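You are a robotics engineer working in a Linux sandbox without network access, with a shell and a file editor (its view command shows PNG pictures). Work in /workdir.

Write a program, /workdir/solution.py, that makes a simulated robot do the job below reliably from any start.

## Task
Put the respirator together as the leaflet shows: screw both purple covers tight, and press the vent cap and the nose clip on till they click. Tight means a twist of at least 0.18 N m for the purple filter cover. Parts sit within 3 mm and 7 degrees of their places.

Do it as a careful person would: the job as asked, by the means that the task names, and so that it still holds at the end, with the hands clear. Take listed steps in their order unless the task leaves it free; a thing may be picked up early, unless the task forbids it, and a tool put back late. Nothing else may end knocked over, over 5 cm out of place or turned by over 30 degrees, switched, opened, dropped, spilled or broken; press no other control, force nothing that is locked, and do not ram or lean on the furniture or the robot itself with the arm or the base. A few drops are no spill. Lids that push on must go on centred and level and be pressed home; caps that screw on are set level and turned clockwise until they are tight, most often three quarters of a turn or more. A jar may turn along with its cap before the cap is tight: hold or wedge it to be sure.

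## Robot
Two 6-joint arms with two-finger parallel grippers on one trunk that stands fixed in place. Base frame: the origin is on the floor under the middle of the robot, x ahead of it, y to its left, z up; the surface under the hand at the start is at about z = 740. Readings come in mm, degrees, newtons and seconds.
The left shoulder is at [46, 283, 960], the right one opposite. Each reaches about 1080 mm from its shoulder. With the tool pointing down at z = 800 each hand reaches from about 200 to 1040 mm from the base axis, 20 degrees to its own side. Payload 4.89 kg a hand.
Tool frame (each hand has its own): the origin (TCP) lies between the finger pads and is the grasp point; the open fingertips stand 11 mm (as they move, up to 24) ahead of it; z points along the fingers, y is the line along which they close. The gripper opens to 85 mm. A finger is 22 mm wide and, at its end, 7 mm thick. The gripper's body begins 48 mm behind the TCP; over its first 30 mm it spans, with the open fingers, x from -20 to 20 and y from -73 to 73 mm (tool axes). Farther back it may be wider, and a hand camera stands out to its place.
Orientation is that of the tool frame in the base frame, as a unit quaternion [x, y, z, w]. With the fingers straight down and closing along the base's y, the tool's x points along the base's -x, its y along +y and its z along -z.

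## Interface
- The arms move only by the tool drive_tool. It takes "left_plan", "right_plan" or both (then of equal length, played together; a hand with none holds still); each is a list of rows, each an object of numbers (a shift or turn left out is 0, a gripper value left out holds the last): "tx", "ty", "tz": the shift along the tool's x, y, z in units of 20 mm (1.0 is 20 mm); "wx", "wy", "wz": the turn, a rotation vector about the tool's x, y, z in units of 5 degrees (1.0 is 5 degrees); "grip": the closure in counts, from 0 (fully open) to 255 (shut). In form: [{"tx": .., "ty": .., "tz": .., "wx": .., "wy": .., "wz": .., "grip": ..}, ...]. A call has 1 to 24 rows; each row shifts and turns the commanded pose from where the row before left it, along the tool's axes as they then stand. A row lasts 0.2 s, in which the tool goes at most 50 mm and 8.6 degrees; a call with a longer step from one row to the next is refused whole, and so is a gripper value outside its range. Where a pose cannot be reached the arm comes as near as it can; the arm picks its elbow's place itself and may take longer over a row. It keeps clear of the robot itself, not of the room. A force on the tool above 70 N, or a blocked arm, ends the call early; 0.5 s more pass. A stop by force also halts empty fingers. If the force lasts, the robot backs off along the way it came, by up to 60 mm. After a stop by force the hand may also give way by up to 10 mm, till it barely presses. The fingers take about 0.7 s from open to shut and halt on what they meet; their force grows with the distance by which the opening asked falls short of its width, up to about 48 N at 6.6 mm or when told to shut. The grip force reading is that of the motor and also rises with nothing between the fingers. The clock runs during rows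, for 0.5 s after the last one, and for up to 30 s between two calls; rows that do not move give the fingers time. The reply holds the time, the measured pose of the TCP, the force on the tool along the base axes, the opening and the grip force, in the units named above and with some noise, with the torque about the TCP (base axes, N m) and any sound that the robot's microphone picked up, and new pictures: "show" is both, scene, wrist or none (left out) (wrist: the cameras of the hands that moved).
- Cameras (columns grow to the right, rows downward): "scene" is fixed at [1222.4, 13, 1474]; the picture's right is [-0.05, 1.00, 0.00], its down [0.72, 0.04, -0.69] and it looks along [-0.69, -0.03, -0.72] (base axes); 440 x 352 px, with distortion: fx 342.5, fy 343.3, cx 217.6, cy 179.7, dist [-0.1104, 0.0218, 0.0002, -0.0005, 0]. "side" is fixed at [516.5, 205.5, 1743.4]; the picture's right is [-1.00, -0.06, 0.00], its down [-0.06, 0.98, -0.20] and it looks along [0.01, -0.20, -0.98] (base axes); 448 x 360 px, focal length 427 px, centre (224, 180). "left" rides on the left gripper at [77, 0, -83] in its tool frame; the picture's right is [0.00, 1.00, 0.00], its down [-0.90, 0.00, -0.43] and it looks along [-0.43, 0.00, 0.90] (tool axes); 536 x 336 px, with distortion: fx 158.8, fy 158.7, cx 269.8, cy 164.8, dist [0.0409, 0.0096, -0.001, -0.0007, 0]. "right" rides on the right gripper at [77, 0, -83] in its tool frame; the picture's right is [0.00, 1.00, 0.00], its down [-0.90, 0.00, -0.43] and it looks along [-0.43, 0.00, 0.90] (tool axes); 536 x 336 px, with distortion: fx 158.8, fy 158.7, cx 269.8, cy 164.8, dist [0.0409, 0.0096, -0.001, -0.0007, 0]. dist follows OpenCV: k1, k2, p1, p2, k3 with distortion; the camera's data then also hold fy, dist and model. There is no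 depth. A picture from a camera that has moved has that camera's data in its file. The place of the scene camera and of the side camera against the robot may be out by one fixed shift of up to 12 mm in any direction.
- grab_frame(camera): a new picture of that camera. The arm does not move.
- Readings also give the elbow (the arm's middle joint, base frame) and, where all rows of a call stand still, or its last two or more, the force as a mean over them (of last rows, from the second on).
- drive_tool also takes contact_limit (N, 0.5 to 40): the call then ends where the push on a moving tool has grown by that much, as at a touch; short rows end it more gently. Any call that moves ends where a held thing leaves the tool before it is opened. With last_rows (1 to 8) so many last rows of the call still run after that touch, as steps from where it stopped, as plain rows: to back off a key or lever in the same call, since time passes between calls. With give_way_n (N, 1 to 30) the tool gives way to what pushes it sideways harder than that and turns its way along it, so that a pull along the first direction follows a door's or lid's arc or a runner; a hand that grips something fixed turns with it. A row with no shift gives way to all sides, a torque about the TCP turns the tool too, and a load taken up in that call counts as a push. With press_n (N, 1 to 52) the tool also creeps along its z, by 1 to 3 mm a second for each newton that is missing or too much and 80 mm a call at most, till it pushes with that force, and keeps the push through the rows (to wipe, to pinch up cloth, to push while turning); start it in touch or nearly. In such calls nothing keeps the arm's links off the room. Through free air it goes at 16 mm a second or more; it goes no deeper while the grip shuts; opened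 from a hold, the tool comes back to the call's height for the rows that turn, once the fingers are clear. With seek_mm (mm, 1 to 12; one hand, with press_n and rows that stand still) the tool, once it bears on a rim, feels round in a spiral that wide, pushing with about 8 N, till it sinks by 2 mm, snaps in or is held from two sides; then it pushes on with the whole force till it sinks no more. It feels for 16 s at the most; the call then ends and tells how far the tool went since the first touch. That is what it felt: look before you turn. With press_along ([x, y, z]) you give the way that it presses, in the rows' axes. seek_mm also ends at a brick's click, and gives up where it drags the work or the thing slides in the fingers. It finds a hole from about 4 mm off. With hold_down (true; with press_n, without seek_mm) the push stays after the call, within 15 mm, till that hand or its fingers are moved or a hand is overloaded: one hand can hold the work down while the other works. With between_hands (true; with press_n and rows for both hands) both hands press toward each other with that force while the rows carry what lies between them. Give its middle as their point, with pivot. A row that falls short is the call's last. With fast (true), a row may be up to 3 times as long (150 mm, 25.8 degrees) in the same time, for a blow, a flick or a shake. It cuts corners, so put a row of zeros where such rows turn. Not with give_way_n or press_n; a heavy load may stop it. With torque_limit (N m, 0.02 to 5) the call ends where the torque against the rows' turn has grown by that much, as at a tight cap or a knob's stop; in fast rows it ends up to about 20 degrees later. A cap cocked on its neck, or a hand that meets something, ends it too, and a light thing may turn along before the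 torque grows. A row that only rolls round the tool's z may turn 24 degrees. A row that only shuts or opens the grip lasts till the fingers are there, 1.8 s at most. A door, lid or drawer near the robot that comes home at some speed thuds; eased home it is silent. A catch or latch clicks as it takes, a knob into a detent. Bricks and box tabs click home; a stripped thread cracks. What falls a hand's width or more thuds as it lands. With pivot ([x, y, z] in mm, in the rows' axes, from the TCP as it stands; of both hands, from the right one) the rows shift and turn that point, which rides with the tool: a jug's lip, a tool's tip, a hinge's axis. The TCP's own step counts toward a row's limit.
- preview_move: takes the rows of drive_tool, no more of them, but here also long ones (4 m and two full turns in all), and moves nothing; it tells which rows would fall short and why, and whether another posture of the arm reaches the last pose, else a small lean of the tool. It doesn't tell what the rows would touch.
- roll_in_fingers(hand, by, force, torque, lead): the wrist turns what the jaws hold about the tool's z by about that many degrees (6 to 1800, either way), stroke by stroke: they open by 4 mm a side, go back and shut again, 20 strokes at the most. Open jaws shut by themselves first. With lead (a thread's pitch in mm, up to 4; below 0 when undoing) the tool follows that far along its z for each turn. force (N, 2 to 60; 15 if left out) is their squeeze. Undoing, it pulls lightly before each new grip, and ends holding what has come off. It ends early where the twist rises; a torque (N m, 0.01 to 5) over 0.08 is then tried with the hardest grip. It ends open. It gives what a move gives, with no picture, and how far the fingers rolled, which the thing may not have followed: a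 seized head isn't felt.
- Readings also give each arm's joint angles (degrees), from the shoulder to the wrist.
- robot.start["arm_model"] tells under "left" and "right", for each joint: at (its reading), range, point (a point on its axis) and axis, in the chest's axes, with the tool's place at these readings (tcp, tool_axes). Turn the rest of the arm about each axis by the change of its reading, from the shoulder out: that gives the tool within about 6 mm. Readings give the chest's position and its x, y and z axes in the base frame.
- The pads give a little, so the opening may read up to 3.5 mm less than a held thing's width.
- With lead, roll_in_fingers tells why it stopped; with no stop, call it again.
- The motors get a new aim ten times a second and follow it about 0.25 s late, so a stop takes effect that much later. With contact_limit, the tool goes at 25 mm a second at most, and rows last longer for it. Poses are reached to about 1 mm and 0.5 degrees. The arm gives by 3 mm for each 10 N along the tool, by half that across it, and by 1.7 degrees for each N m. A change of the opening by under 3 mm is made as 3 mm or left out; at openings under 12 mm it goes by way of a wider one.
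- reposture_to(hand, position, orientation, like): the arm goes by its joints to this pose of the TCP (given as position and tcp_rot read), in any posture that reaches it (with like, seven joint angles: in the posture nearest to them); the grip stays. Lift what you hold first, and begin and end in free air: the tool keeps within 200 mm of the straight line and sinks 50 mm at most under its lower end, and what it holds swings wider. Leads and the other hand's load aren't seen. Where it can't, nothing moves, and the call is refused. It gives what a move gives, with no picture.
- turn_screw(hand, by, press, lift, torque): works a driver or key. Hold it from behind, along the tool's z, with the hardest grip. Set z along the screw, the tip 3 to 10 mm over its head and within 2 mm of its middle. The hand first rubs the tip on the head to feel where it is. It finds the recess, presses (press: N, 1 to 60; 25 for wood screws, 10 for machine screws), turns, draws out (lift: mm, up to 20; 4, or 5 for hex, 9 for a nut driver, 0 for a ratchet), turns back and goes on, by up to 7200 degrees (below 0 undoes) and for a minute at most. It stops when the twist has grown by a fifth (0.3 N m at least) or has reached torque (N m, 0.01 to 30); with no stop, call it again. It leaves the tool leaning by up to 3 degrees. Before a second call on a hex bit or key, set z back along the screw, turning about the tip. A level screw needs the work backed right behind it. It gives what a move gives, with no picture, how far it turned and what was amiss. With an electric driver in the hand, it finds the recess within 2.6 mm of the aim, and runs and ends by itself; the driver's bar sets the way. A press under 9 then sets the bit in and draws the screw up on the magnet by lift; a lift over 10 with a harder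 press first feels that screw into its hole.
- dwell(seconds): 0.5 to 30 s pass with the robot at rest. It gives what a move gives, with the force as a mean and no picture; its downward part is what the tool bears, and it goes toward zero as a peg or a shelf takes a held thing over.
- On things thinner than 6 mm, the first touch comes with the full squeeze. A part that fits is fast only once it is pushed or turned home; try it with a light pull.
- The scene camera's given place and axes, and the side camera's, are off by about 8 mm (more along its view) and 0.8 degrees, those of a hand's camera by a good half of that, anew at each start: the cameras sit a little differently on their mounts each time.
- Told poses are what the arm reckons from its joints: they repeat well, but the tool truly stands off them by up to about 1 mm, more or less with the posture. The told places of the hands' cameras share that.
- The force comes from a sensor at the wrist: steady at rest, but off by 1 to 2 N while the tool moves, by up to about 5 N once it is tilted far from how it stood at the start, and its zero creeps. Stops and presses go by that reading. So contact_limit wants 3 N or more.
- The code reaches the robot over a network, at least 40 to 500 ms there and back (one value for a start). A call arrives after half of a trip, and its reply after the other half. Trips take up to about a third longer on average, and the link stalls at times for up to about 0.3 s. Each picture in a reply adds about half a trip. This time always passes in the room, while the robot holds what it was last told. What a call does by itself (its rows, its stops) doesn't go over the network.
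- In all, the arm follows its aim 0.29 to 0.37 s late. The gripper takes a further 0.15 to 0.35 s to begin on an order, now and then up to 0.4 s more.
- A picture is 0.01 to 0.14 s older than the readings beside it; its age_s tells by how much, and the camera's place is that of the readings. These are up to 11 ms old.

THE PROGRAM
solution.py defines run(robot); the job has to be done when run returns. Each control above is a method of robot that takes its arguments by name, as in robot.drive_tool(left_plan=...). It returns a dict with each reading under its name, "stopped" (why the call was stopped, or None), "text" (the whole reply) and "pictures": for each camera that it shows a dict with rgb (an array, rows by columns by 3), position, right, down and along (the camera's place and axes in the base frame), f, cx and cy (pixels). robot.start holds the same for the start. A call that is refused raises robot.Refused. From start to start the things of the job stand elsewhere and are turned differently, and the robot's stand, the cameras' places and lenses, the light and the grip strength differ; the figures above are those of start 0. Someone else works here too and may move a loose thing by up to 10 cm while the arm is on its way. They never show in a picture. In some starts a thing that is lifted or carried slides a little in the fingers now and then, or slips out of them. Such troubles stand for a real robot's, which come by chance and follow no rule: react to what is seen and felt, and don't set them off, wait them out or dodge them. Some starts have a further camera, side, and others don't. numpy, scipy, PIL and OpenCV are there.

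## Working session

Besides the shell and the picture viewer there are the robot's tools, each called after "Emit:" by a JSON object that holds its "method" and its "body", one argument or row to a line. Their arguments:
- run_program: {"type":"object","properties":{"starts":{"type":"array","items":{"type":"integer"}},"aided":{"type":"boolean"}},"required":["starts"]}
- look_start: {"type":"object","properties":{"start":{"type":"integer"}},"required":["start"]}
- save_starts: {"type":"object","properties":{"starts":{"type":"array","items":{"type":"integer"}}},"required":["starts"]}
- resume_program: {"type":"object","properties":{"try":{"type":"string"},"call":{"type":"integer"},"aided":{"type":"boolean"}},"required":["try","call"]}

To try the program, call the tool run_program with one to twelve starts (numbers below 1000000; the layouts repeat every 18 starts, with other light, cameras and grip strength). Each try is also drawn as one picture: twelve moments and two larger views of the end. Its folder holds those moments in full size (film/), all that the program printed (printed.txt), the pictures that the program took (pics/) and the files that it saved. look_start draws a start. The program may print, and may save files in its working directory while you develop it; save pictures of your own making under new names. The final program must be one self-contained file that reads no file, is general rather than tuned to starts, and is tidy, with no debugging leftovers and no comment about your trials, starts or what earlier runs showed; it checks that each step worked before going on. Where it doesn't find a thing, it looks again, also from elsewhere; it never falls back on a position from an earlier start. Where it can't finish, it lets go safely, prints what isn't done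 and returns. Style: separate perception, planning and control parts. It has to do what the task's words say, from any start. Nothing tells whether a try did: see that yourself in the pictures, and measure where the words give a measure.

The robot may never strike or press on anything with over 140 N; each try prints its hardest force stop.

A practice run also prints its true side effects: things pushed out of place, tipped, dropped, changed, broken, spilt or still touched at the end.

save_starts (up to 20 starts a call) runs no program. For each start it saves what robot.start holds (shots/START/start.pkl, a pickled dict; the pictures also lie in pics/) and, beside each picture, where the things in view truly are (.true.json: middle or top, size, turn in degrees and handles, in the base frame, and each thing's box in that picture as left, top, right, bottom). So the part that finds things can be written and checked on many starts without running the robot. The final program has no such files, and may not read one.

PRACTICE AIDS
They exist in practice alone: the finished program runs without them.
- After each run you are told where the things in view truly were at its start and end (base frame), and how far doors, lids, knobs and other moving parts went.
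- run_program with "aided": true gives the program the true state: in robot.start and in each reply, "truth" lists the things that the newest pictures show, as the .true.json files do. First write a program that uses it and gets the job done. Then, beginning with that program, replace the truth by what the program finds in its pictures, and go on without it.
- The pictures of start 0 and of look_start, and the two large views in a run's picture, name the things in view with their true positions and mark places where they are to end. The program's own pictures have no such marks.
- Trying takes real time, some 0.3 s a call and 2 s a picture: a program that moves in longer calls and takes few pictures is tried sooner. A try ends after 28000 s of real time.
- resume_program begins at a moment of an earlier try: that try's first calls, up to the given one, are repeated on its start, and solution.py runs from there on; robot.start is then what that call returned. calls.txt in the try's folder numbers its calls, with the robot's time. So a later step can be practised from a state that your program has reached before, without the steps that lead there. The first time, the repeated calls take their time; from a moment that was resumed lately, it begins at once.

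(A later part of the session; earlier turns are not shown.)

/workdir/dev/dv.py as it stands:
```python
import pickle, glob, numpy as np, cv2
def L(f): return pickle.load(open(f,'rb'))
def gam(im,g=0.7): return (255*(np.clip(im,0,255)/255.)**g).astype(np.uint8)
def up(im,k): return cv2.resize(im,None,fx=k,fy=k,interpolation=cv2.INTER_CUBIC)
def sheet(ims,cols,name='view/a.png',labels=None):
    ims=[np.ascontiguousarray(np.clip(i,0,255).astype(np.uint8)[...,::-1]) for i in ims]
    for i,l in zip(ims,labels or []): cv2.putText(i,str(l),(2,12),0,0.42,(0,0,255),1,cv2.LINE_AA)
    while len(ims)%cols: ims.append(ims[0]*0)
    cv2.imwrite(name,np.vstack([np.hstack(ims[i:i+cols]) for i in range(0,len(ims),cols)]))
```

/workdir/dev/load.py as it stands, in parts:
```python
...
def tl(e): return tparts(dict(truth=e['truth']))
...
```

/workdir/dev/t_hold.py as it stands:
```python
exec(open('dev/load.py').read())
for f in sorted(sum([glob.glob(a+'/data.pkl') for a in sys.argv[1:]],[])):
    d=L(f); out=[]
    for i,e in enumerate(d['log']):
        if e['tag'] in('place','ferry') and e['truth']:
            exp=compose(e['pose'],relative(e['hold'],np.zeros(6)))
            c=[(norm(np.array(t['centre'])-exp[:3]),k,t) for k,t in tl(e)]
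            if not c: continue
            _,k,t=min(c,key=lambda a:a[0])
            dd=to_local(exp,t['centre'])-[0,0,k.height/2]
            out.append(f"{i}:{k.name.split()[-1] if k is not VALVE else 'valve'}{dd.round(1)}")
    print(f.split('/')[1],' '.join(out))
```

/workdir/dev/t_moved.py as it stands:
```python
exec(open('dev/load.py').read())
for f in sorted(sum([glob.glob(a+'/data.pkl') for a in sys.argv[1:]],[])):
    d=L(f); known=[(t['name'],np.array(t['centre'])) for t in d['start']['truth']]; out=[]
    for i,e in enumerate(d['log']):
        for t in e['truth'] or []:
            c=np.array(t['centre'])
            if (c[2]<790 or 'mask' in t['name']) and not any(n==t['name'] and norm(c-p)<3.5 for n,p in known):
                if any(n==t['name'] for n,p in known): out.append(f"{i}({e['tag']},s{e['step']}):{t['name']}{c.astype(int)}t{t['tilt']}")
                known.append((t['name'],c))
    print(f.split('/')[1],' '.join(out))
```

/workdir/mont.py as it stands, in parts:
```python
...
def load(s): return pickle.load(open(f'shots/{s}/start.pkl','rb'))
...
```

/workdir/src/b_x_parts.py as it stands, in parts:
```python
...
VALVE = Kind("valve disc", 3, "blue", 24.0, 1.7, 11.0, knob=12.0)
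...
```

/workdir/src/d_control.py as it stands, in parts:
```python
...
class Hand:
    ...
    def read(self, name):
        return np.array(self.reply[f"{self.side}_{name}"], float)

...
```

Emit:
{"method": "run_program", "body": {
  "starts": [1,2,6,7,8,9,10,11,12,13,14,16],
  "aided": true
}}

```text
start 1: the program ran to its end; ended at 1108 s after 578 calls; force stops 0; side effects: none; picture: runs/019_start1/film.png
truly, at the start (base frame, mm): respirator mask middle [783.0, -42.0, 789.0], turned -115.0 degrees; blue valve disc middle [895.0, 31.0, 754.0], turned -107.0 degrees; blue valve disc middle [454.0, -58.0, 751.0], turned 72.0 degrees; blue valve disc middle [438.0, -153.0, 754.0], turned -154.0 degrees; orange sealing ring middle [755.0, 136.0, 759.0], turned -135.0 degrees; grey filter cartridge middle [639.0, -165.0, 762.0], turned -119.0 degrees; white filter disc middle [851.0, 175.0, 759.0], turned -135.0 degrees; orange sealing ring middle [543.0, -76.0, 759.0], turned -135.0 degrees; grey filter cartridge middle [710.0, -229.0, 762.0], turned 120.0 degrees; white filter disc middle [504.0, -172.0, 759.0], turned -135.0 degrees; purple filter cover middle [890.0, 259.0, 769.0], turned 175.0 degrees; purple filter cover middle [550.0, -320.0, 769.0], turned 10.0 degrees; silver vent cap middle [1018.0, 54.0, 759.0], turned -17.0 degrees; yellow nose clip middle [651.0, 47.0, 755.0], turned -62.0 degrees; leaflet middle [906.0, -268.0, 873.0], turned -134.0 degrees; teal project board middle [716.0, -37.0, 748.0], turned -135.0 degrees
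truly, at the end (base frame, mm): respirator mask middle [784.0, -42.0, 789.0], turned -115.0 degrees; blue valve disc middle [764.0, -83.0, 822.0], turned -101.0 degrees; blue valve disc middle [803.0, 0.0, 822.0], turned 58.0 degrees; blue valve disc middle [736.0, -20.0, 824.0], turned -153.0 degrees; orange sealing ring middle [764.0, -83.0, 819.0], turned 170.0 degrees; grey filter cartridge middle [765.0, -83.0, 835.0], turned -116.0 degrees; white filter disc middle [764.0, -84.0, 848.0], turned 180.0 degrees; orange sealing ring middle [803.0, 0.0, 819.0], turned -130.0 degrees; grey filter cartridge middle [804.0, 0.0, 835.0], turned 120.0 degrees; white filter disc middle [803.0, -1.0, 848.0], turned -132.0 degrees; purple filter cover middle [764.0, -83.0, 843.0], turned 168.0 degrees; purple filter cover middle [803.0, 0.0, 843.0], turned 3.0 degrees; silver vent cap middle [736.0, -20.0, 824.0], turned -31.0 degrees; yellow nose clip middle [825.0, -61.0, 817.0], turned -115.0 degrees
last step 12 cpu 50 pics 88 | s5[56] seek [823.8 -62.1 837.4  65.2   0.7   0.4] stopped in row 4 (right hand): it sank and bear

start 2: the program ran to its end; ended at 920 s after 556 calls; force stops 0; side effects: none; picture: runs/019_start2/film.png
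truly, at the start (base frame, mm): respirator mask middle [716.0, -37.0, 789.0], turned -135.0 degrees; blue valve disc middle [875.0, 40.0, 754.0], turned -134.0 degrees; blue valve disc middle [824.0, 3.0, 754.0], turned -4.0 degrees; blue valve disc middle [558.0, -271.0, 754.0], turned -50.0 degrees; orange sealing ring middle [720.0, 171.0, 759.0], turned -135.0 degrees; grey filter cartridge middle [614.0, 153.0, 762.0], turned 62.0 degrees; white filter disc middle [815.0, 210.0, 759.0], turned -135.0 degrees; orange sealing ring middle [508.0, -41.0, 759.0], turned -135.0 degrees; grey filter cartridge middle [658.0, -166.0, 762.0], turned 152.0 degrees; white filter disc middle [469.0, -136.0, 759.0], turned -135.0 degrees; purple filter cover middle [784.0, 101.0, 769.0], turned 62.0 degrees; purple filter cover middle [419.0, -209.0, 769.0], turned -119.0 degrees; silver vent cap middle [985.0, 148.0, 759.0], turned 62.0 degrees; yellow nose clip middle [491.0, 37.0, 755.0], turned 59.0 degrees; teal project board middle [681.0, -2.0, 748.0], turned -135.0 degrees; leaflet middle [960.0, -142.0, 873.0], turned -141.0 degrees
truly, at the end (base frame, mm): respirator mask middle [716.0, -36.0, 789.0], turned -134.0 degrees; blue valve disc middle [747.0, -3.0, 822.0], turned -131.0 degrees; blue valve disc middle [684.0, -69.0, 822.0], turned -8.0 degrees; blue valve disc middle [678.0, 0.0, 824.0], turned -39.0 degrees; orange sealing ring middle [683.0, -69.0, 819.0], turned -134.0 degrees; grey filter cartridge middle [748.0, -4.0, 835.0], turned 67.0 degrees; white filter disc middle [683.0, -70.0, 848.0], turned -135.0 degrees; orange sealing ring middle [747.0, -3.0, 819.0], turned -134.0 degrees; grey filter cartridge middle [685.0, -70.0, 835.0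], turned 158.0 degrees; white filter disc middle [747.0, -4.0, 848.0], turned -131.0 degrees; purple filter cover middle [684.0, -69.0, 843.0], turned 49.0 degrees; purple filter cover middle [747.0, -3.0, 843.0], turned -127.0 degrees; silver vent cap middle [678.0, 0.0, 824.0], turned 47.0 degrees; yellow nose clip middle [749.0, -68.0, 817.0], turned 46.0 degrees
last step 12 cpu 49 pics 87 | s2[40] seek [677.8   0.  844.7 179.9   0.6  -0.3] stopped in row 4 (right hand): it sank and bear | s6[57] !pick: Failed the vent cap is not where it was seen

start 6: the program ran to its end; ended at 1003 s after 561 calls; force stops 0; side effects: none; picture: runs/019_start6/film.png
truly, at the start (base frame, mm): respirator mask middle [725.0, -64.0, 789.0], turned 50.0 degrees; blue valve disc middle [831.0, 306.0, 754.0], turned -111.0 degrees; blue valve disc middle [542.0, 16.0, 754.0], turned 120.0 degrees; blue valve disc middle [651.0, 109.0, 754.0], turned 66.0 degrees; orange sealing ring middle [720.0, 171.0, 759.0], turned -135.0 degrees; grey filter cartridge middle [901.0, 221.0, 762.0], turned 39.0 degrees; white filter disc middle [815.0, 210.0, 759.0], turned -135.0 degrees; orange sealing ring middle [508.0, -41.0, 759.0], turned -135.0 degrees; grey filter cartridge middle [832.0, 72.0, 762.0], turned 172.0 degrees; white filter disc middle [469.0, -136.0, 759.0], turned -135.0 degrees; purple filter cover middle [972.0, 90.0, 769.0], turned 164.0 degrees; purple filter cover middle [507.0, -264.0, 769.0], turned -153.0 degrees; silver vent cap middle [766.0, 255.0, 759.0], turned 26.0 degrees; yellow nose clip middle [404.0, -184.0, 755.0], turned 130.0 degrees; teal project board middle [681.0, -2.0, 748.0], turned -135.0 degrees; leaflet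 middle [894.0, -234.0, 873.0], turned -132.0 degrees
truly, at the end (base frame, mm): respirator mask middle [725.0, -65.0, 789.0], turned 50.0 degrees; blue valve disc middle [764.0, -98.0, 824.0], turned -117.0 degrees; blue valve disc middle [754.0, -30.0, 822.0], turned 114.0 degrees; blue valve disc middle [695.0, -100.0, 822.0], turned 60.0 degrees; orange sealing ring middle [695.0, -100.0, 819.0], turned -161.0 degrees; grey filter cartridge middle [696.0, -100.0, 835.0], turned 39.0 degrees; white filter disc middle [695.0, -100.0, 848.0], turned -161.0 degrees; orange sealing ring middle [754.0, -29.0, 819.0], turned -130.0 degrees; grey filter cartridge middle [754.0, -30.0, 835.0], turned 174.0 degrees; white filter disc middle [753.0, -31.0, 848.0], turned -142.0 degrees; purple filter cover middle [695.0, -100.0, 843.0], turned 143.0 degrees; purple filter cover middle [754.0, -30.0, 843.0], turned -171.0 degrees; silver vent cap middle [765.0, -98.0, 824.0], turned 22.0 degrees; yellow nose clip middle [689.0, -35.0, 817.0], turned 50.0 degrees
last step 12 cpu 53 pics 86 | s5[52] seek [689.8 -35.6 837.9  50.1  -0.2  -0.4] stopped in row 4 (right hand): it sank and bear | s9[68] seek [756.1 -35.2 870.1 137.7   0.2   0.3] None time: 641.9 / left_position: [419.4, 479.4

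start 7: the program ran to its end; ended at 848 s after 518 calls; force stops 0; side effects: none; picture: runs/019_start7/film.png
truly, at the start (base frame, mm): respirator mask middle [681.0, -2.0, 789.0], turned -135.0 degrees; blue valve disc middle [900.0, 237.0, 754.0], turned 41.0 degrees; blue valve disc middle [392.0, -28.0, 754.0], turned -59.0 degrees; blue valve disc middle [539.0, 98.0, 754.0], turned 49.0 degrees; orange sealing ring middle [684.0, 206.0, 759.0], turned -135.0 degrees; grey filter cartridge middle [748.0, 156.0, 762.0], turned 162.0 degrees; white filter disc middle [780.0, 245.0, 759.0], turned -135.0 degrees; orange sealing ring middle [472.0, -6.0, 759.0], turned -135.0 degrees; grey filter cartridge middle [472.0, -239.0, 762.0], turned -146.0 degrees; white filter disc middle [433.0, -101.0, 759.0], turned -135.0 degrees; purple filter cover middle [595.0, 128.0, 769.0], turned -142.0 degrees; purple filter cover middle [382.0, -165.0, 769.0], turned 49.0 degrees; silver vent cap middle [710.0, 296.0, 759.0], turned 133.0 degrees; yellow nose clip middle [598.0, -191.0, 755.0], turned -20.0 degrees; teal project board middle [646.0, 33.0, 748.0], turned -135.0 degrees; leaflet middle [853.0, -197.0, 873.0], turned -132.0 degrees
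truly, at the end (base frame, mm): respirator mask middle [681.0, -2.0, 789.0], turned -135.0 degrees; blue valve disc middle [644.0, 34.0, 824.0], turned 37.0 degrees; blue valve disc middle [714.0, 30.0, 822.0], turned -65.0 degrees; blue valve disc middle [649.0, -35.0, 822.0], turned 44.0 degrees; orange sealing ring middle [649.0, -34.0, 819.0], turned -135.0 degrees; grey filter cartridge middle [650.0, -35.0, 835.0], turned 157.0 degrees; white filter disc middle [649.0, -34.0, 848.0], turned -136.0 degrees; orange sealing ring middle [714.0, 30.0, 819.0], turned -134.0 degrees; grey filter cartridge middle [715.0, 30.0, 835.0], turned -152.0 degrees; white filter disc middle [714.0, 29.0, 848.0], turned -136.0 degrees; purple filter cover middle [649.0, -35.0, 843.0], turned -158.0 degrees; purple filter cover middle [714.0, 30.0, 843.0], turned 31.0 degrees; silver vent cap middle [645.0, 35.0, 824.0], turned 129.0 degrees; yellow nose clip middle [714.0, -35.0, 817.0], turned 45.0 degrees
last step 12 cpu 45 pics 81 |

start 8: the program ran to its end; ended at 891 s after 527 calls; force stops 0; side effects: none; picture: runs/019_start8/film.png
truly, at the start (base frame, mm): respirator mask middle [710.0, -111.0, 789.0], turned -135.0 degrees; blue valve disc middle [713.0, 188.0, 754.0], turned 141.0 degrees; blue valve disc middle [493.0, -18.0, 752.0], turned -119.0 degrees; blue valve disc middle [400.0, -168.0, 754.0], turned 145.0 degrees; orange sealing ring middle [713.0, 97.0, 759.0], turned -135.0 degrees; grey filter cartridge middle [849.0, -63.0, 762.0], turned -46.0 degrees; white filter disc middle [809.0, 137.0, 759.0], turned -135.0 degrees; orange sealing ring middle [502.0, -115.0, 759.0], turned -135.0 degrees; grey filter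 cartridge middle [614.0, -256.0, 762.0], turned 28.0 degrees; white filter disc middle [463.0, -211.0, 759.0], turned -135.0 degrees; purple filter cover middle [769.0, 25.0, 769.0], turned 65.0 degrees; purple filter cover middle [383.0, -261.0, 769.0], turned -43.0 degrees; silver vent cap middle [658.0, 17.0, 759.0], turned 166.0 degrees; yellow nose clip middle [562.0, -56.0, 755.0], turned 43.0 degrees; leaflet middle [875.0, -320.0, 873.0], turned -130.0 degrees; teal project board middle [675.0, -76.0, 748.0], turned -135.0 degrees
truly, at the end (base frame, mm): respirator mask middle [710.0, -112.0, 789.0], turned -136.0 degrees; blue valve disc middle [674.0, -75.0, 824.0], turned 150.0 degrees; blue valve disc middle [677.0, -145.0, 822.0], turned -113.0 degrees; blue valve disc middle [743.0, -80.0, 822.0], turned 160.0 degrees; orange sealing ring middle [742.0, -80.0, 819.0], turned 179.0 degrees; grey filter cartridge middle [677.0, -145.0, 835.0], turned -47.0 degrees; white filter disc middle [676.0, -145.0, 848.0], turned 178.0 degrees; orange sealing ring middle [678.0, -145.0, 819.0], turned -135.0 degrees; grey filter cartridge middle [744.0, -80.0, 835.0], turned 28.0 degrees; white filter disc middle [743.0, -80.0, 848.0], turned -136.0 degrees; purple filter cover middle [677.0, -144.0, 843.0], turned 58.0 degrees; purple filter cover middle [743.0, -80.0, 843.0], turned -48.0 degrees; silver vent cap middle [674.0, -75.0, 824.0], turned 176.0 degrees; yellow nose clip middle [742.0, -145.0, 817.0], turned 45.0 degrees
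last step 12 cpu 46 pics 82 | s5[53] seek [ 742.3 -144.4  838.4  225.4    0.2    0.1] stopped in row 4 (right hand): it sank an

start 9: the program ran to its end; ended at 964 s after 557 calls; force stops 0; side effects: none; picture: runs/019_start9/film.png
truly, at the start (base frame, mm): respirator mask middle [752.0, -144.0, 789.0], turned -135.0 degrees; blue valve disc middle [890.0, 165.0, 754.0], turned -112.0 degrees; blue valve disc middle [827.0, 163.0, 754.0], turned 148.0 degrees; blue valve disc middle [723.0, 12.0, 754.0], turned -150.0 degrees; orange sealing ring middle [755.0, 65.0, 759.0], turned -135.0 degrees; grey filter cartridge middle [826.0, -6.0, 762.0], turned -135.0 degrees; white filter disc middle [851.0, 104.0, 759.0], turned -135.0 degrees; orange sealing ring middle [543.0, -147.0, 759.0], turned -135.0 degrees; grey filter cartridge middle [595.0, -213.0, 762.0], turned -92.0 degrees; white filter disc middle [504.0, -243.0, 759.0], turned -135.0 degrees; purple filter cover middle [977.0, 10.0, 769.0], turned -59.0 degrees; purple filter cover middle [438.0, -301.0, 769.0], turned 12.0 degrees; silver vent cap middle [658.0, 59.0, 759.0], turned -71.0 degrees; yellow nose clip middle [532.0, -394.0, 755.0], turned 97.0 degrees; teal project board middle [716.0, -108.0, 748.0], turned -135.0 degrees
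truly, at the end (base frame, mm): respirator mask middle [751.0, -144.0, 789.0], turned -135.0 degrees; blue valve disc middle [714.0, -107.0, 824.0], turned -113.0 degrees; blue valve disc middle [783.0, -112.0, 822.0], turned 147.0 degrees; blue valve disc middle [718.0, -176.0, 822.0], turned -72.0 degrees; orange sealing ring middle [717.0, -177.0, 819.0], turned -150.0 degrees; grey filter cartridge middle [719.0, -176.0, 835.0], turned -131.0 degrees; white filter disc middle [718.0, -177.0, 848.0], turned -151.0 degrees; orange sealing ring middle [783.0, -112.0, 819.0], turned -136.0 degrees; grey filter cartridge middle [784.0, -112.0, 835.0], turned -87.0 degrees; white filter disc middle [784.0, -112.0, 848.0], turned -129.0 degrees; purple filter cover middle [718.0, -177.0, 843.0], turned -98.0 degrees; purple filter cover middle [783.0, -112.0, 843.0], turned -1.0 degrees; silver vent cap middle [714.0, -107.0, 824.0], turned 9.0 degrees; yellow nose clip middle [783.0, -177.0, 817.0], turned 45.0 degrees
last step 12 cpu 51 pics 86 | s7[58] !pick: Dropped the part left the fingers

start 10: the program ran to its end; ended at 916 s after 560 calls; force stops 1, the hardest at 70 N; side effects: none; picture: runs/019_start10/film.png
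truly, at the start (base frame, mm): respirator mask middle [716.0, -37.0, 789.0], turned -135.0 degrees; blue valve disc middle [433.0, -63.0, 754.0], turned 96.0 degrees; blue valve disc middle [635.0, -256.0, 754.0], turned 48.0 degrees; blue valve disc middle [565.0, 125.0, 751.0], turned 63.0 degrees; orange sealing ring middle [720.0, 171.0, 759.0], turned -135.0 degrees; grey filter cartridge middle [660.0, 110.0, 762.0], turned -175.0 degrees; white filter disc middle [815.0, 210.0, 759.0], turned -135.0 degrees; orange sealing ring middle [508.0, -41.0, 759.0], turned -135.0 degrees; grey filter cartridge middle [658.0, -170.0, 762.0], turned 33.0 degrees; white filter disc middle [469.0, -136.0, 759.0], turned -135.0 degrees; purple filter cover middle [983.0, 170.0, 769.0], turned -108.0 degrees; purple filter cover middle [477.0, -237.0, 769.0], turned -53.0 degrees; silver vent cap middle [769.0, 99.0, 759.0], turned 94.0 degrees; yellow nose clip middle [538.0, -156.0, 755.0], turned -13.0 degrees; leaflet middle [857.0, -256.0, 873.0], turned -137.0 degrees; teal project board middle [681.0, -2.0, 748.0], turned -135.0 degrees
truly, at the end (base frame, mm): respirator mask middle [715.0, -38.0, 789.0], turned -134.0 degrees; blue valve disc middle [678.0, -2.0, 824.0], turned 90.0 degrees; blue valve disc middle [683.0, -70.0, 822.0], turned 69.0 degrees; orange sealing ring middle [682.0, -71.0, 819.0], turned -134.0 degrees; grey filter cartridge middle [684.0, -71.0, 835.0], turned -170.0 degrees; white filter disc middle [683.0, -71.0, 848.0], turned -135.0 degrees; orange sealing ring middle [747.0, -5.0, 819.0], turned -134.0 degrees; grey filter cartridge middle [748.0, -5.0, 835.0], turned 39.0 degrees; white filter disc middle [747.0, -6.0,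 848.0], turned -134.0 degrees; purple filter cover middle [683.0, -71.0, 843.0], turned -160.0 degrees; purple filter cover middle [747.0, -5.0, 843.0], turned -64.0 degrees; silver vent cap middle [678.0, -2.0, 824.0], turned 100.0 degrees; yellow nose clip middle [748.0, -70.0, 817.0], turned 46.0 degrees
last step 12 cpu 51 pics 85 |

start 11: the program ran to its end; ended at 1149 s after 576 calls; force stops 0; side effects: none; picture: runs/019_start11/film.png
truly, at the start (base frame, mm): respirator mask middle [752.0, -73.0, 789.0], turned -135.0 degrees; blue valve disc middle [653.0, -133.0, 754.0], turned -20.0 degrees; blue valve disc middle [710.0, -250.0, 754.0], turned -180.0 degrees; blue valve disc middle [660.0, 112.0, 754.0], turned -93.0 degrees; orange sealing ring middle [755.0, 136.0, 759.0], turned -135.0 degrees; grey filter cartridge middle [805.0, 255.0, 762.0], turned 12.0 degrees; white filter disc middle [851.0, 175.0, 759.0], turned -135.0 degrees; orange sealing ring middle [543.0, -76.0, 759.0], turned -135.0 degrees; grey filter cartridge middle [626.0, -190.0, 762.0], turned 139.0 degrees; white filter disc middle [504.0, -172.0, 759.0], turned -135.0 degrees; purple filter cover middle [907.0, 60.0, 769.0], turned 72.0 degrees; purple filter cover middle [598.0, -342.0, 769.0], turned -93.0 degrees; silver vent cap middle [847.0, -7.0, 759.0], turned 117.0 degrees; yellow nose clip middle [550.0, 27.0, 755.0], turned -50.0 degrees; teal project board middle [716.0, -37.0, 748.0], turned -135.0 degrees
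truly, at the end (base frame, mm): respirator mask middle [752.0, -73.0, 789.0], turned -135.0 degrees; blue valve disc middle [719.0, -105.0, 822.0], turned -16.0 degrees; blue valve disc middle [784.0, -40.0, 822.0], turned 173.0 degrees; blue valve disc middle [715.0, -36.0, 824.0], turned -42.0 degrees; orange sealing ring middle [784.0, -40.0, 819.0], turned 165.0 degrees; grey filter cartridge middle [785.0, -41.0, 835.0], turned 61.0 degrees; white filter disc middle [719.0, -106.0, 848.0], turned -136.0 degrees; orange sealing ring middle [719.0, -105.0, 819.0], turned -136.0 degrees; grey filter cartridge middle [720.0, -106.0, 835.0], turned 134.0 degrees; white filter disc middle [785.0, -40.0, 848.0], turned -136.0 degrees; purple filter cover middle [719.0, -105.0, 843.0], turned 55.0 degrees; purple filter cover middle [784.0, -40.0, 843.0], turned -111.0 degrees; silver vent cap middle [715.0, -36.0, 824.0], turned 112.0 degrees; yellow nose clip middle [784.0, -105.0, 817.0], turned -135.0 degrees
last step 12 cpu 49 pics 89 | s2[38] !pick: Failed the fingers did not close on the valve disc | s4[49] !pick: Failed the fingers did not close on the sealing ring | s5[57] seek [ 784.9 -105.1  837.9   45.    -0.8   -0.1] stopped in row 4 (left hand): it sank and

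start 12: the program ran to its end; ended at 1237 s after 577 calls; force stops 1, the hardest at 70 N; side effects: none; picture: runs/019_start12/film.png
truly, at the start (base frame, mm): respirator mask middle [716.0, -108.0, 789.0], turned -135.0 degrees; blue valve disc middle [758.0, 189.0, 754.0], turned -157.0 degrees; blue valve disc middle [904.0, -22.0, 754.0], turned 78.0 degrees; blue valve disc middle [679.0, -243.0, 754.0], turned -118.0 degrees; orange sealing ring middle [720.0, 100.0, 759.0], turned -135.0 degrees; grey filter cartridge middle [805.0, -2.0, 762.0], turned -150.0 degrees; white filter disc middle [815.0, 139.0, 759.0], turned -135.0 degrees; orange sealing ring middle [508.0, -112.0, 759.0], turned -135.0 degrees; grey filter cartridge middle [582.0, -216.0, 762.0], turned -125.0 degrees; white filter disc middle [469.0, -207.0, 759.0], turned -135.0 degrees; purple filter cover middle [834.0, 222.0, 769.0], turned -133.0 degrees; purple filter cover middle [406.0, -171.0, 769.0], turned -45.0 degrees; silver vent cap middle [964.0, 96.0, 759.0], turned -76.0 degrees; yellow nose clip middle [590.0, -371.0, 755.0], turned 50.0 degrees; leaflet middle [846.0, -316.0, 873.0], turned -135.0 degrees; teal project board middle [681.0, -73.0, 748.0], turned -135.0 degrees
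truly, at the end (base frame, mm): respirator mask middle [716.0, -106.0, 789.0], turned -135.0 degrees; blue valve disc middle [679.0, -69.0, 824.0], turned -124.0 degrees; blue valve disc middle [748.0, -74.0, 822.0], turned 70.0 degrees; blue valve disc middle [683.0, -138.0, 822.0], turned -115.0 degrees; orange sealing ring middle [749.0, -74.0, 819.0], turned 165.0 degrees; grey filter cartridge middle [684.0, -138.0, 835.0], turned -155.0 degrees; white filter disc middle [684.0, -139.0, 848.0], turned 175.0 degrees; orange sealing ring middle [684.0, -138.0, 819.0], turned -135.0 degrees; grey filter cartridge middle [749.0, -74.0, 835.0], turned -126.0 degrees; white filter disc middle [749.0, -73.0, 848.0], turned -136.0 degrees; purple filter cover middle [683.0, -139.0, 843.0], turned -110.0 degrees; purple filter cover middle [749.0, -74.0, 843.0], turned -54.0 degrees; silver vent cap middle [679.0, -69.0, 824.0], turned -102.0 degrees; yellow nose clip middle [748.0, -139.0, 817.0], turned 45.0 degrees
last step 12 cpu 52 pics 90 | s0[32] seek [ 682.9 -140.6  840.2  315.1   -0.1    0.1] stopped in row 4 (right hand): the force  | s6[62] seek [679.7 -70.9 842.2 180.2   0.2  -0.5] stopped in row 4 (right hand): it sank and bear | s8[68] !pick: Failed the fingers did not close on the filter cartridge

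start 13: the program ran to its end; ended at 931 s after 570 calls; force stops 0; side effects: none; picture: runs/019_start13/film.png
truly, at the start (base frame, mm): respirator mask middle [678.0, 103.0, 789.0], turned 135.0 degrees; blue valve disc middle [836.0, 255.0, 754.0], turned 73.0 degrees; blue valve disc middle [648.0, -44.0, 754.0], turned 96.0 degrees; blue valve disc middle [360.0, -8.0, 754.0], turned -164.0 degrees; orange sealing ring middle [684.0, 277.0, 759.0], turned -135.0 degrees; grey filter cartridge middle [504.0, 163.0, 762.0], turned -92.0 degrees; white filter disc middle [780.0, 316.0, 759.0], turned -135.0 degrees; orange sealing ring middle [472.0, 65.0, 759.0], turned -135.0 degrees; grey filter cartridge middle [445.0, -165.0, 762.0], turned -114.0 degrees; white filter disc middle [433.0, -30.0, 759.0], turned -135.0 degrees; purple filter cover middle [945.0, 197.0, 769.0], turned 100.0 degrees; purple filter cover middle [517.0, -73.0, 769.0], turned 52.0 degrees; silver vent cap middle [644.0, 230.0, 759.0], turned -123.0 degrees; yellow nose clip middle [600.0, -6.0, 755.0], turned -168.0 degrees; leaflet middle [837.0, -117.0, 873.0], turned -141.0 degrees; teal project board middle [646.0, 104.0, 748.0], turned -135.0 degrees
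truly, at the end (base frame, mm): respirator mask middle [678.0, 102.0, 789.0], turned 135.0 degrees; blue valve disc middle [710.0, 70.0, 822.0], turned 76.0 degrees; blue valve disc middle [645.0, 135.0, 822.0], turned 91.0 degrees; blue valve disc middle [714.0, 139.0, 824.0], turned -169.0 degrees; orange sealing ring middle [684.0, 277.0, 759.0], turned -131.0 degrees; grey filter cartridge middle [711.0, 70.0, 835.0], turned -98.0 degrees; white filter disc middle [645.0, 134.0, 846.0], turned -137.0 degrees; orange sealing ring middle [710.0, 69.0, 819.0], turned -135.0 degrees; grey filter cartridge middle [646.0, 135.0, 833.0], turned -110.0 degrees; white filter disc middle [710.0, 70.0, 848.0], turned -135.0 degrees; purple filter cover middle [710.0, 70.0, 843.0], turned 78.0 degrees; purple filter cover middle [645.0, 135.0, 841.0], turned 78.0 degrees; silver vent cap middle [715.0, 139.0, 824.0], turned -123.0 degrees; yellow nose clip middle [645.0, 70.0, 817.0], turned 135.0 degrees
last step 12 cpu 50 pics 84 | s5[52] seek [644.2  69.5 838.6 134.    0.5   0.4] stopped in row 4 (right hand): it sank and bear

start 14: the program ran to its end; ended at 242 s after 149 calls; force stops 0; side effects: none; picture: runs/019_start14/film.png
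truly, at the start (base frame, mm): respirator mask middle [716.0, -108.0, 789.0], turned -135.0 degrees; blue valve disc middle [614.0, -156.0, 754.0], turned -4.0 degrees; blue valve disc middle [468.0, -40.0, 750.0], turned 130.0 degrees; blue valve disc middle [540.0, -54.0, 754.0], turned -60.0 degrees; orange sealing ring middle [720.0, 100.0, 759.0], turned -135.0 degrees; grey filter cartridge middle [637.0, 21.0, 762.0], turned 116.0 degrees; white filter disc middle [815.0, 139.0, 759.0], turned -135.0 degrees; orange sealing ring middle [508.0, -112.0, 759.0], turned -135.0 degrees; grey filter cartridge middle [421.0, -260.0, 762.0], turned 66.0 degrees; white filter disc middle [469.0, -207.0, 759.0], turned -135.0 degrees; purple filter cover middle [955.0, 133.0, 769.0], turned -75.0 degrees; purple filter cover middle [381.0, -172.0, 769.0], turned -28.0 degrees; silver vent cap middle [862.0, -8.0, 759.0], turned 28.0 degrees; yellow nose clip middle [588.0, -367.0, 755.0], turned 166.0 degrees; teal project board middle [681.0, -73.0, 748.0], turned -135.0 degrees
truly, at the end (base frame, mm): respirator mask middle [716.0, -108.0, 789.0], turned -135.0 degrees; blue valve disc middle [614.0, -156.0, 754.0], turned -4.0 degrees; blue valve disc middle [683.0, -141.0, 822.0], turned 131.0 degrees; blue valve disc middle [540.0, -54.0, 754.0], turned -60.0 degrees; orange sealing ring middle [720.0, 100.0, 759.0], turned -135.0 degrees; grey filter cartridge middle [637.0, 21.0, 762.0], turned 116.0 degrees; white filter disc middle [815.0, 139.0, 759.0], turned -135.0 degrees; orange sealing ring middle [508.0, -112.0, 759.0], turned -135.0 degrees; grey filter cartridge middle [421.0, -260.0, 762.0], turned 66.0 degrees; white filter disc middle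 [469.0, -207.0, 759.0], turned -135.0 degrees; purple filter cover middle [955.0, 133.0, 769.0], turned -75.0 degrees; purple filter cover middle [381.0, -172.0, 769.0], turned -28.0 degrees; silver vent cap middle [862.0, -8.0, 759.0], turned 28.0 degrees; yellow nose clip middle [588.0, -367.0, 755.0], turned 166.0 degrees; small red hexagon middle [1162.0, 224.0, 748.0], turned -135.0 degrees; black packet middle [1221.0, 156.0, 749.0], turned -132.0 degrees
last step 1 cpu 34 pics 41 | s1[37] !pick: Failed the valve disc can't be reached | s1[38] !pick: Failed the valve disc can't be reached | s1[39] !pick: Failed the valve disc can't be reached | s1[40] !pick: Failed the valve disc can't be reached | s1[41] !pick: Failed the valve disc can't be reached

start 16: the program ran to its end; ended at 955 s after 575 calls; force stops 1, the hardest at 70 N; side effects: none; picture: runs/019_start16/film.png
truly, at the start (base frame, mm): respirator mask middle [716.0, -108.0, 789.0], turned -135.0 degrees; blue valve disc middle [696.0, 48.0, 754.0], turned -135.0 degrees; blue valve disc middle [534.0, -227.0, 754.0], turned -47.0 degrees; blue valve disc middle [631.0, -13.0, 754.0], turned -65.0 degrees; orange sealing ring middle [720.0, 100.0, 759.0], turned -135.0 degrees; grey filter cartridge middle [791.0, 30.0, 762.0], turned -135.0 degrees; white filter disc middle [815.0, 139.0, 759.0], turned -135.0 degrees; orange sealing ring middle [508.0, -112.0, 759.0], turned -135.0 degrees; grey filter cartridge middle [572.0, -299.0, 762.0], turned 47.0 degrees; white filter disc middle [469.0, -207.0, 759.0], turned -135.0 degrees; purple filter cover middle [984.0, 52.0, 769.0], turned -90.0 degrees; purple filter cover middle [394.0, -151.0, 769.0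], turned 50.0 degrees; silver vent cap middle [594.0, -157.0, 759.0], turned 6.0 degrees; yellow nose clip middle [617.0, -237.0, 755.0], turned 168.0 degrees; leaflet middle [932.0, -259.0, 873.0], turned -130.0 degrees; teal project board middle [681.0, -73.0, 748.0], turned -135.0 degrees
truly, at the end (base frame, mm): respirator mask middle [714.0, -109.0, 789.0], turned -136.0 degrees; blue valve disc middle [746.0, -77.0, 822.0], turned -126.0 degrees; blue valve disc middle [677.0, -73.0, 824.0], turned -46.0 degrees; blue valve disc middle [681.0, -142.0, 822.0], turned -65.0 degrees; orange sealing ring middle [747.0, -77.0, 819.0], turned 164.0 degrees; grey filter cartridge middle [682.0, -142.0, 835.0], turned -101.0 degrees; white filter disc middle [682.0, -141.0, 848.0], turned -76.0 degrees; orange sealing ring middle [681.0, -141.0, 819.0], turned -135.0 degrees; grey filter cartridge middle [748.0, -77.0, 835.0], turned 50.0 degrees; white filter disc middle [746.0, -78.0, 848.0], turned -137.0 degrees; purple filter cover middle [681.0, -142.0, 843.0], turned -121.0 degrees; purple filter cover middle [747.0, -77.0, 843.0], turned 31.0 degrees; silver vent cap middle [678.0, -72.0, 824.0], turned 5.0 degrees; yellow nose clip middle [746.0, -142.0, 817.0], turned -136.0 degrees
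last step 12 cpu 51 pics 87 | s1[34] !pick: Failed the fingers did not close on the valve disc
```

```bash
cd /workdir; python3 dev/t_moved.py "runs/019*"; python3 dev/t_hold.py "runs/019*" | python3 -c "
import sys,re
for l in sys.stdin:
    print(l.split()[0],[m for m in re.findall(r'\d+:\w+\[[^\]]*\]',l) if max(abs(float(x)) for x in m[m.index('[')+1:-1].split())>1.6])"; for s in 10 12 16; do echo == $s; grep -B7 -A4 -E "70 N|overload|force on" runs/019_start$s/trace.txt | cut -c1-220; done
```

```text
019_start1 31(locate,s0):blue valve disc[ 616 -252  754]t0 59(locate,s6):silver vent cap[608  -6 759]t0
019_start10 76(locate,s11):purple filter cover[ 590 -191  769]t0
019_start11 38(locate,s2):blue valve disc[633  37 754]t0 80(locate,s11):purple filter cover[ 623 -217  769]t0
019_start12 35(locate,s1):blue valve disc[ 498 -312  754]t0 58(locate,s6):silver vent cap[ 520 -319  759]t0 68(locate,s8):grey filter cartridge[ 609 -303  762]t0
019_start13 79(locate,s12):purple filter cover[557 -66 769]t0
019_start14 
019_start16 34(locate,s1):blue valve disc[ 568 -187  754]t0 78(locate,s11):purple filter cover[ 583 -256  769]t0
019_start2 55(locate,s6):silver vent cap[ 549 -233  759]t0 56(approach,s6):silver vent cap[ 526 -166  759]t0
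019_start6 79(locate,s12):purple filter cover[ 542 -241  769]t0
019_start7 
019_start8 
019_start9 77(locate,s11):purple filter cover[ 608 -260  769]t0
019_start1 []
019_start10 []
019_start11 []
019_start12 []
019_start13 []
019_start14 []
019_start16 []
019_start2 []
019_start6 []
019_start7 []
019_start8 []
019_start9 []
== 10
[35] t=219 pick valve disc right at [ 634.3 -256.4  825.5  155.    -0.2   -0.2] hold [-0.3 -0.  26.3  0.   0.   0. ] w=11.5 g=17.5
   aim [748.5  -5.4 843.3 150.1  -0.   -0. ]
      feel True [ 0.  -0.1  9.8] F [-0.1  1.1  1.3]
      feel True [0.1 0.4 5.4] F [ 0.8  1.6 -0.1]
   proud -0.3 clicked False
[39] t=260 pick valve disc right at [432.  -63.6 825.9 154.8   0.    0.2] hold [-0.4  0.  26.7  0.   0.   0. ] w=12.0 g=17.5
   aim [679.6  -1.1 845.7 150.1  -0.   -0. ]
     * 270.7 [] stopped in row 10 (right hand): the force on the tool passed its limit at 70 N (the readings are from after th at [679.3, -0.8, 849.9]
      feel True [-0.3  0.3  8.2] F [-1.3  2.2  2. ]
      feel True [-0.5  0.9  5.7] F [-0.8  0.7  0.3]
   proud -0.4 clicked False
[43] t=306 pick sealing ring left at [719.6 170.8 828.  135.1   0.1  -0.1] hold [ 0.7  0.  20.7  0.   0.   0. ] w=39.9 g=2.7
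== 12
calibrated right [ 2.4  1.2  6.6 -0.4 -0.2  0. ] mask [ 716.5 -107.2  749.   224.9    0.     0. ]
stock filtdisc:1.00 filtcart:1.00 sealring:1.00 sealring:1.00 filtcove:0.99 filtcart:0.99 filtdisc:0.99 ventcap:0.99 valvdisc:0.98 valvdisc:0.96 filtcove:0.89 valvdisc:0.83 noseclip:0.83 noseclip:0.57
[30] t=210 pick valve disc right at [ 679.3 -242.4  825.3  315.     0.1    0.2] hold [-0.3  0.  26.3  0.   0.   0. ] w=11.5 g=20.0
   aim [ 683.7 -139.6  843.3  315.    -0.    -0. ]
      feel True [ 0.3  0.2 10. ] F [0.  0.1 0.4]
      feel True [0.2 0.2 9.9] F [-0.1  0.   0.6]
      feel True [-0.   0.1  9.6] F [ 0.3 -0.4  0.5]
     * 232.3 [] stopped in row 4 (right hand): the force on the tool passed its limit at 70 N (the readings are from after the at [682.9, -140.6, 840.2]
      seek [ 682.9 -140.6  840.2  315.1   -0.1    0.1] stopped in row 4 (right hand): the force on the tool passed its limit at 70 N (the readings are from after the stop); the commanded pose is now the measured one time
   proud -1.9 clicked False
[34] t=271 pick valve disc right at [901.6 -20.3 827.3 345.1   7.6  -2. ] hold [-3.2  0.  28.5  0.   8.   0. ] w=12.4 g=16.1
      feel False [0.1 0.5 0.2] F [-0.3 -0.4  0.6]
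      feel True [-0.   0.7  3.7] F [ 0.3 -0.3  1. ]
== 16
   aim [ 683.9 -141.5  843.4  345.    -0.    -0. ]
      feel True [-0.1  0.3  3.5] F [-0.1  0.   0.3]
   proud -2.2 clicked False
  !pick: Failed the fingers did not close on the valve disc
[36] t=229 pick valve disc left at [695.9  48.6 825.2 185.    0.1  -0.1] hold [-0.2  0.  26.4  0.   0.   0. ] w=12.3 g=17.1
   aim [748.9 -75.5 843.4 195.2  -0.   -0. ]
      feel True [-0.1 -0.   3.7] F [0.4 1.1 0.3]
     * 249.0 [] stopped in row 4 (left hand): the force on the tool passed its limit at 70 N (the readings are from after the  at [748.7, -75.6, 851.3]
   proud -0.9 clicked False
[41] t=278 pick valve disc right at [ 566.5 -187.7  824.9  225.    -0.     0.1] hold [ 0.8  0.  25.7  0.   0.   0. ] w=12.3 g=18.2
   aim [678.1 -72.6 844.7 225.   -0.   -0. ]
      feel True [-0.1 -0.2  3.4] F [-0.5  0.7  3.5]
```

```bash
cd /workdir && sed -n 3,25p runs/019_start10/trace.txt | cut -c1-200; echo; grep -A4 "pick sealing" runs/019_start13/trace.txt | cut -c1-200; echo; grep -B4 -A2 "seek" runs/019_start6/trace.txt | cut -c1-200; echo; grep -h "proud" runs/019_start*/trace.txt | awk '{printf "%s ",$2; if (NR%13==0) print ""}'
```

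```text
stock filtcove:1.00 filtcove:1.00 sealring:1.00 sealring:1.00 filtdisc:0.99 ventcap:0.99 valvdisc:0.99 filtdisc:0.97 noseclip:0.96 valvdisc:0.95 filtcart:0.95 filtcart:0.94 valvdisc:0.87 valvdisc:0.21
[31] t=174 pick valve disc left at [533.4 160.5 803.4 131.1  27.1 -31.6] hold [-0.2 -0.  26.8  0.   0.   0. ] w=12.0 g=21.1
   aim [683.7 -70.  843.8 135.   -0.   -0. ]
      feel True [-0.2  0.3  2.6] F [ 0.3 -0.2  2.8]
   proud -1.0 clicked False
[35] t=219 pick valve disc right at [ 634.3 -256.4  825.5  155.    -0.2   -0.2] hold [-0.3 -0.  26.3  0.   0.   0. ] w=11.5 g=17.5
   aim [748.5  -5.4 843.3 150.1  -0.   -0. ]
      feel True [ 0.  -0.1  9.8] F [-0.1  1.1  1.3]
      feel True [0.1 0.4 5.4] F [ 0.8  1.6 -0.1]
   proud -0.3 clicked False
[39] t=260 pick valve disc right at [432.  -63.6 825.9 154.8   0.    0.2] hold [-0.4  0.  26.7  0.   0.   0. ] w=12.0 g=17.5
   aim [679.6  -1.1 845.7 150.1  -0.   -0. ]
     * 270.7 [] stopped in row 10 (right hand): the force on the tool passed its limit at 70 N (the readings are from after th at [679.3, -0.8, 849.9]
      feel True [-0.3  0.3  8.2] F [-1.3  2.2  2. ]
      feel True [-0.5  0.9  5.7] F [-0.8  0.7  0.3]
   proud -0.4 clicked False
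[43] t=306 pick sealing ring left at [719.6 170.8 828.  135.1   0.1  -0.1] hold [ 0.7  0.  20.7  0.   0.   0. ] w=39.9 g=2.7
   aim [683.1 -69.7 851.2 135.   -0.   -0. ]
      feel False [-0.3 -0.6  0.7] F [0.  0.6 3.4]
   proud -1.4 clicked False
[47] t=351 pick sealing ring right at [507.2 -41.5 827.9 135.   -0.2   0.2] hold [-0.1  0.  20.8  0.   0.   0. ] w=42.0 g=1.9
   aim [748.5  -5.1 851.3 135.1  -0.   -0. ]
      feel False [-0.   0.1  0.2] F [0.1 0.9 1.2]

[42] t=297 pick sealing ring left at [684.9 277.2 828.2 105.   -0.1  -0.1] hold [ 0.4  0.  22.   0.   0.   0. ] w=42.8 g=0.0
   aim [645.7 135.7 852.5 104.8  -0.   -0. ]
      feel False [-0.   0.1 -0.2] F [ 0.5 -0.1 -0.1]
   proud -3.0 clicked False
[46] t=336 pick sealing ring left at [472.3  65.6 827.9 135.   -0.1  -0.2] hold [-0.1 -0.  20.8  0.   0.   0. ] w=42.3 g=1.4
   aim [710.6  70.2 851.3 134.8  -0.   -0. ]
      feel False [ 0.1  0.  -0.5] F [ 0.2 -0.3 -0.1]
   proud -1.0 clicked False
[50] t=381 pick nose clip right at [600.9  -7.  825.2 193.4  -0.    0.1] hold [ 0.3  0.  26.2  0.   0.   0. ] w=20.0 g=18.6

      feel True [ 0.2 -0.1  9.2] F [ 0.3 -0.9  0.4]
      feel True [ 0.  -0.2  9.2] F [ 0.6 -0.4 -0.2]
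      feel True [-0.1  0.   8.9] F [ 0.2  0.  -0.3]
     * 431.8 [] stopped in row 4 (right hand): it sank and bears again, or is held from two sides; the commanded pose is now t at [689.8, -35.6, 837.9]
      seek [689.8 -35.6 837.9  50.1  -0.2  -0.4] stopped in row 4 (right hand): it sank and bears again, or is held from two sides; the commanded pose is now the measured one time: 431.8 / left_positi
     * 442.6 ['heard: snap']  at [690.6, -35.4, 847.2]
   proud 0.0 clicked True
--
   aim [755.5 -30.1 868.2 140.   -0.   -0. ]
      feel True [ 0.1 -0.3  6. ] F [0.1 0.2 0.7]
      feel True [ 0.1 -0.3  6. ] F [-0.1 -0.3  0.9]
      feel True [ 0.1 -0.3  6. ] F [ 0.2 -0.3  0.3]
      seek [756.1 -35.2 870.1 137.7   0.2   0.3] None time: 641.9 / left_position: [419.4, 479.4, 1080.6] / left_tcp_rot: [0.0, 1.0, -0.001, 0.002] / left_ft_force: [0.8, 0.1, 0.4] / left_mean force: 
   proud 2.4 clicked False
[70] t=683 pick filter disc left at [814.7 209.1 828.4 135.   -0.1  -0.2] hold [-0.3  0.  21.9  0.   0.   0. ] w=46.0 g=17.2

-1.0 -1.5 -1.6 -0.7 0.8 -0.3 -0.7 -3.9 -2.4 -0.3 -0.3 -0.9 -0.8 
-1.0 -0.3 -0.4 -1.4 0.1 -0.3 -0.5 -4.3 -2.7 0.0 -0.1 -0.8 -0.8 
-0.9 -0.9 -1.8 -1.1 0.4 0.1 -0.4 -5.3 -2.8 0.4 0.2 -0.7 -0.8 
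-1.9 -1.4 -1.9 -0.9 -0.7 -0.5 -1.0 -2.9 -3.3 -0.8 -0.2 -1.0 -0.9 
-1.0 -2.1 -0.4 -3.0 -1.0 -0.2 -1.2 -5.1 -4.9 -2.8 0.1 -2.4 -0.4 
-1.4 -2.2 -0.9 -2.0 -0.9 -1.7 -1.2 -1.3 -2.5 -5.7 -0.5 -1.1 -1.5 
-1.6 -1.9 -1.2 -0.9 0.1 -0.6 -0.4 -1.0 -3.5 -3.2 -0.1 -0.2 -0.8 
-0.8 -2.3 -1.8 -1.1 -0.3 -0.7 0.0 -1.2 -3.9 -5.4 2.4 -0.8 -0.4 
-0.5 -2.3 -1.6 -1.9 -0.8 -1.9 -1.0 -0.9 -5.2 -4.5 -0.1 -0.8 -1.0 
-1.3 -1.2 -0.3 -1.3 -1.3 -2.3 -0.1 -0.9 -3.2 -3.3 -0.2 0.0 -1.0 
-0.6 -0.7 -0.4 -0.5 1.0 -2.2 -0.8 0.1 -4.0 -4.9 0.9 -0.6 -1.3 
-1.4 
```

```bash
cd /workdir && python3 - <<'E'
exec(open('/workdir/dev/load.py').read())
d=L('/workdir/runs/019_start10/data.pkl')
for i in (37,41,45,49,61,65,84): print(i,d['log'][i]['tag'],[(t['centre'],t['tilt']) for k,t in tl(d['log'][i]) if k is VALVE])
ims=[up(gam(d['log'][i]['pic']['rgb'][0:200,170:370],.7),2.5) for i in (39,43)]
d=L('/workdir/runs/019_start14/data.pkl')
for i in range(30,41): print(i,d['log'][i]['tag'],d['log'][i]['side'],d['log'][i]['pose'])
ims+=[up(gam(d['log'][i]['pic']['rgb'][20:220,170:370],.7),2.5) for i in (35,36,37,38)]
sheet(ims,3)
E
cat runs/019_start14/trace.txt | cut -c1-200 | head; grep -n -B2 -A1 "249\.0" runs/019_start16/calls.txt;  grep -n -B2 -A1 "270\.7" runs/019_start10/calls.txt
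```

```text
37 locate [([433.0, -63.0, 754.0], 0), ([749.0, -5.0, 822.0], 0), ([684.0, -70.0, 822.0], 0)]
41 locate [([679.0, -1.0, 824.0], 0), ([749.0, -5.0, 822.0], 0), ([684.0, -70.0, 822.0], 0)]
45 locate [([679.0, -1.0, 824.0], 0), ([749.0, -5.0, 822.0], 0), ([684.0, -70.0, 822.0], 0)]
49 locate [([680.0, -1.0, 824.0], 0), ([749.0, -5.0, 822.0], 0), ([684.0, -70.0, 822.0], 0)]
61 locate [([680.0, -1.0, 824.0], 0), ([749.0, -5.0, 822.0], 0), ([684.0, -70.0, 822.0], 0)]
65 locate [([680.0, -1.0, 824.0], 0), ([749.0, -5.0, 822.0], 0), ([684.0, -70.0, 822.0], 0)]
84 locate_mask [([678.0, -2.0, 824.0], 0), ([747.0, -5.0, 822.0], 0), ([683.0, -70.0, 822.0], 0)]
30 locate right [401.   -29.7  921.1  349.22  -0.11   0.01]
31 approach right [467.7  -40.3  825.6  345.3   -0.11   0.01]
32 approach right [439.4  -11.9  809.5  313.82  22.99 -23.7 ]
33 locate_mask right [668.9  -59.   951.1  313.48   0.11  -0.05]
34 aim_at_seat right [ 682.6  -140.2   893.7   314.97    0.17   -0.19]
35 locate left [932.3  235.3  922.5  269.84   0.08  -0.24]
36 locate left [953.5  165.5  912.3  330.14   8.02  -1.07]
37 locate left [950.3  168.8  912.5  330.14   8.02  -1.07]
38 locate left [950.9  169.6  912.6  330.14   8.02  -1.07]
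39 locate left [950.   175.7  912.3  330.14   8.02  -1.07]
40 locate left [949.   174.   911.4  330.14   8.02  -1.07]
calibrated left [ 4.2  3.5 -3.9 -0.5  0.7  0.1] mask [ 715.2 -107.7  749.   225.1    0.     0. ]
calibrated right [ 4.5  0.9 -2.3 -0.2  0.4  0. ] mask [ 715.2 -108.1  749.   225.1    0.     0. ]
stock sealring:1.00 filtcove:1.00 filtcart:1.00 filtdisc:0.99 ventcap:0.99 sealring:0.99 valvdisc:0.98 filtcart:0.96 noseclip:0.96 valvdisc:0.89 filtdisc:0.85 filtcove:0.79 valvdisc:0.79 valvdisc:0.25
[33] t=182 pick valve disc right at [440.9 -11.  810.5 313.3  22.3 -23.4] hold [-0.1  0.  26.6  0.   0.   0. ] w=12.4 g=17.1
   aim [ 682.8 -140.2  843.6  315.1   -0.    -0. ]
      feel True [-0.1  0.1  4. ] F [-0.6  0.5  0.4]
   proud -1.4 clicked False
  !pick: Failed the valve disc can't be reached
  !pick: Failed the valve disc can't be reached
  !pick: Failed the valve disc can't be reached
156-156 244.2 s drive_tool
157-157 247.4 s drive_tool
158:158 249.0 s drive_tool
159-159 250.6 s drive_tool
172-172 267.2 s grab_frame
173-173 268.2 s drive_tool
174:174 270.7 s drive_tool
175-175 272.1 s drive_tool
```

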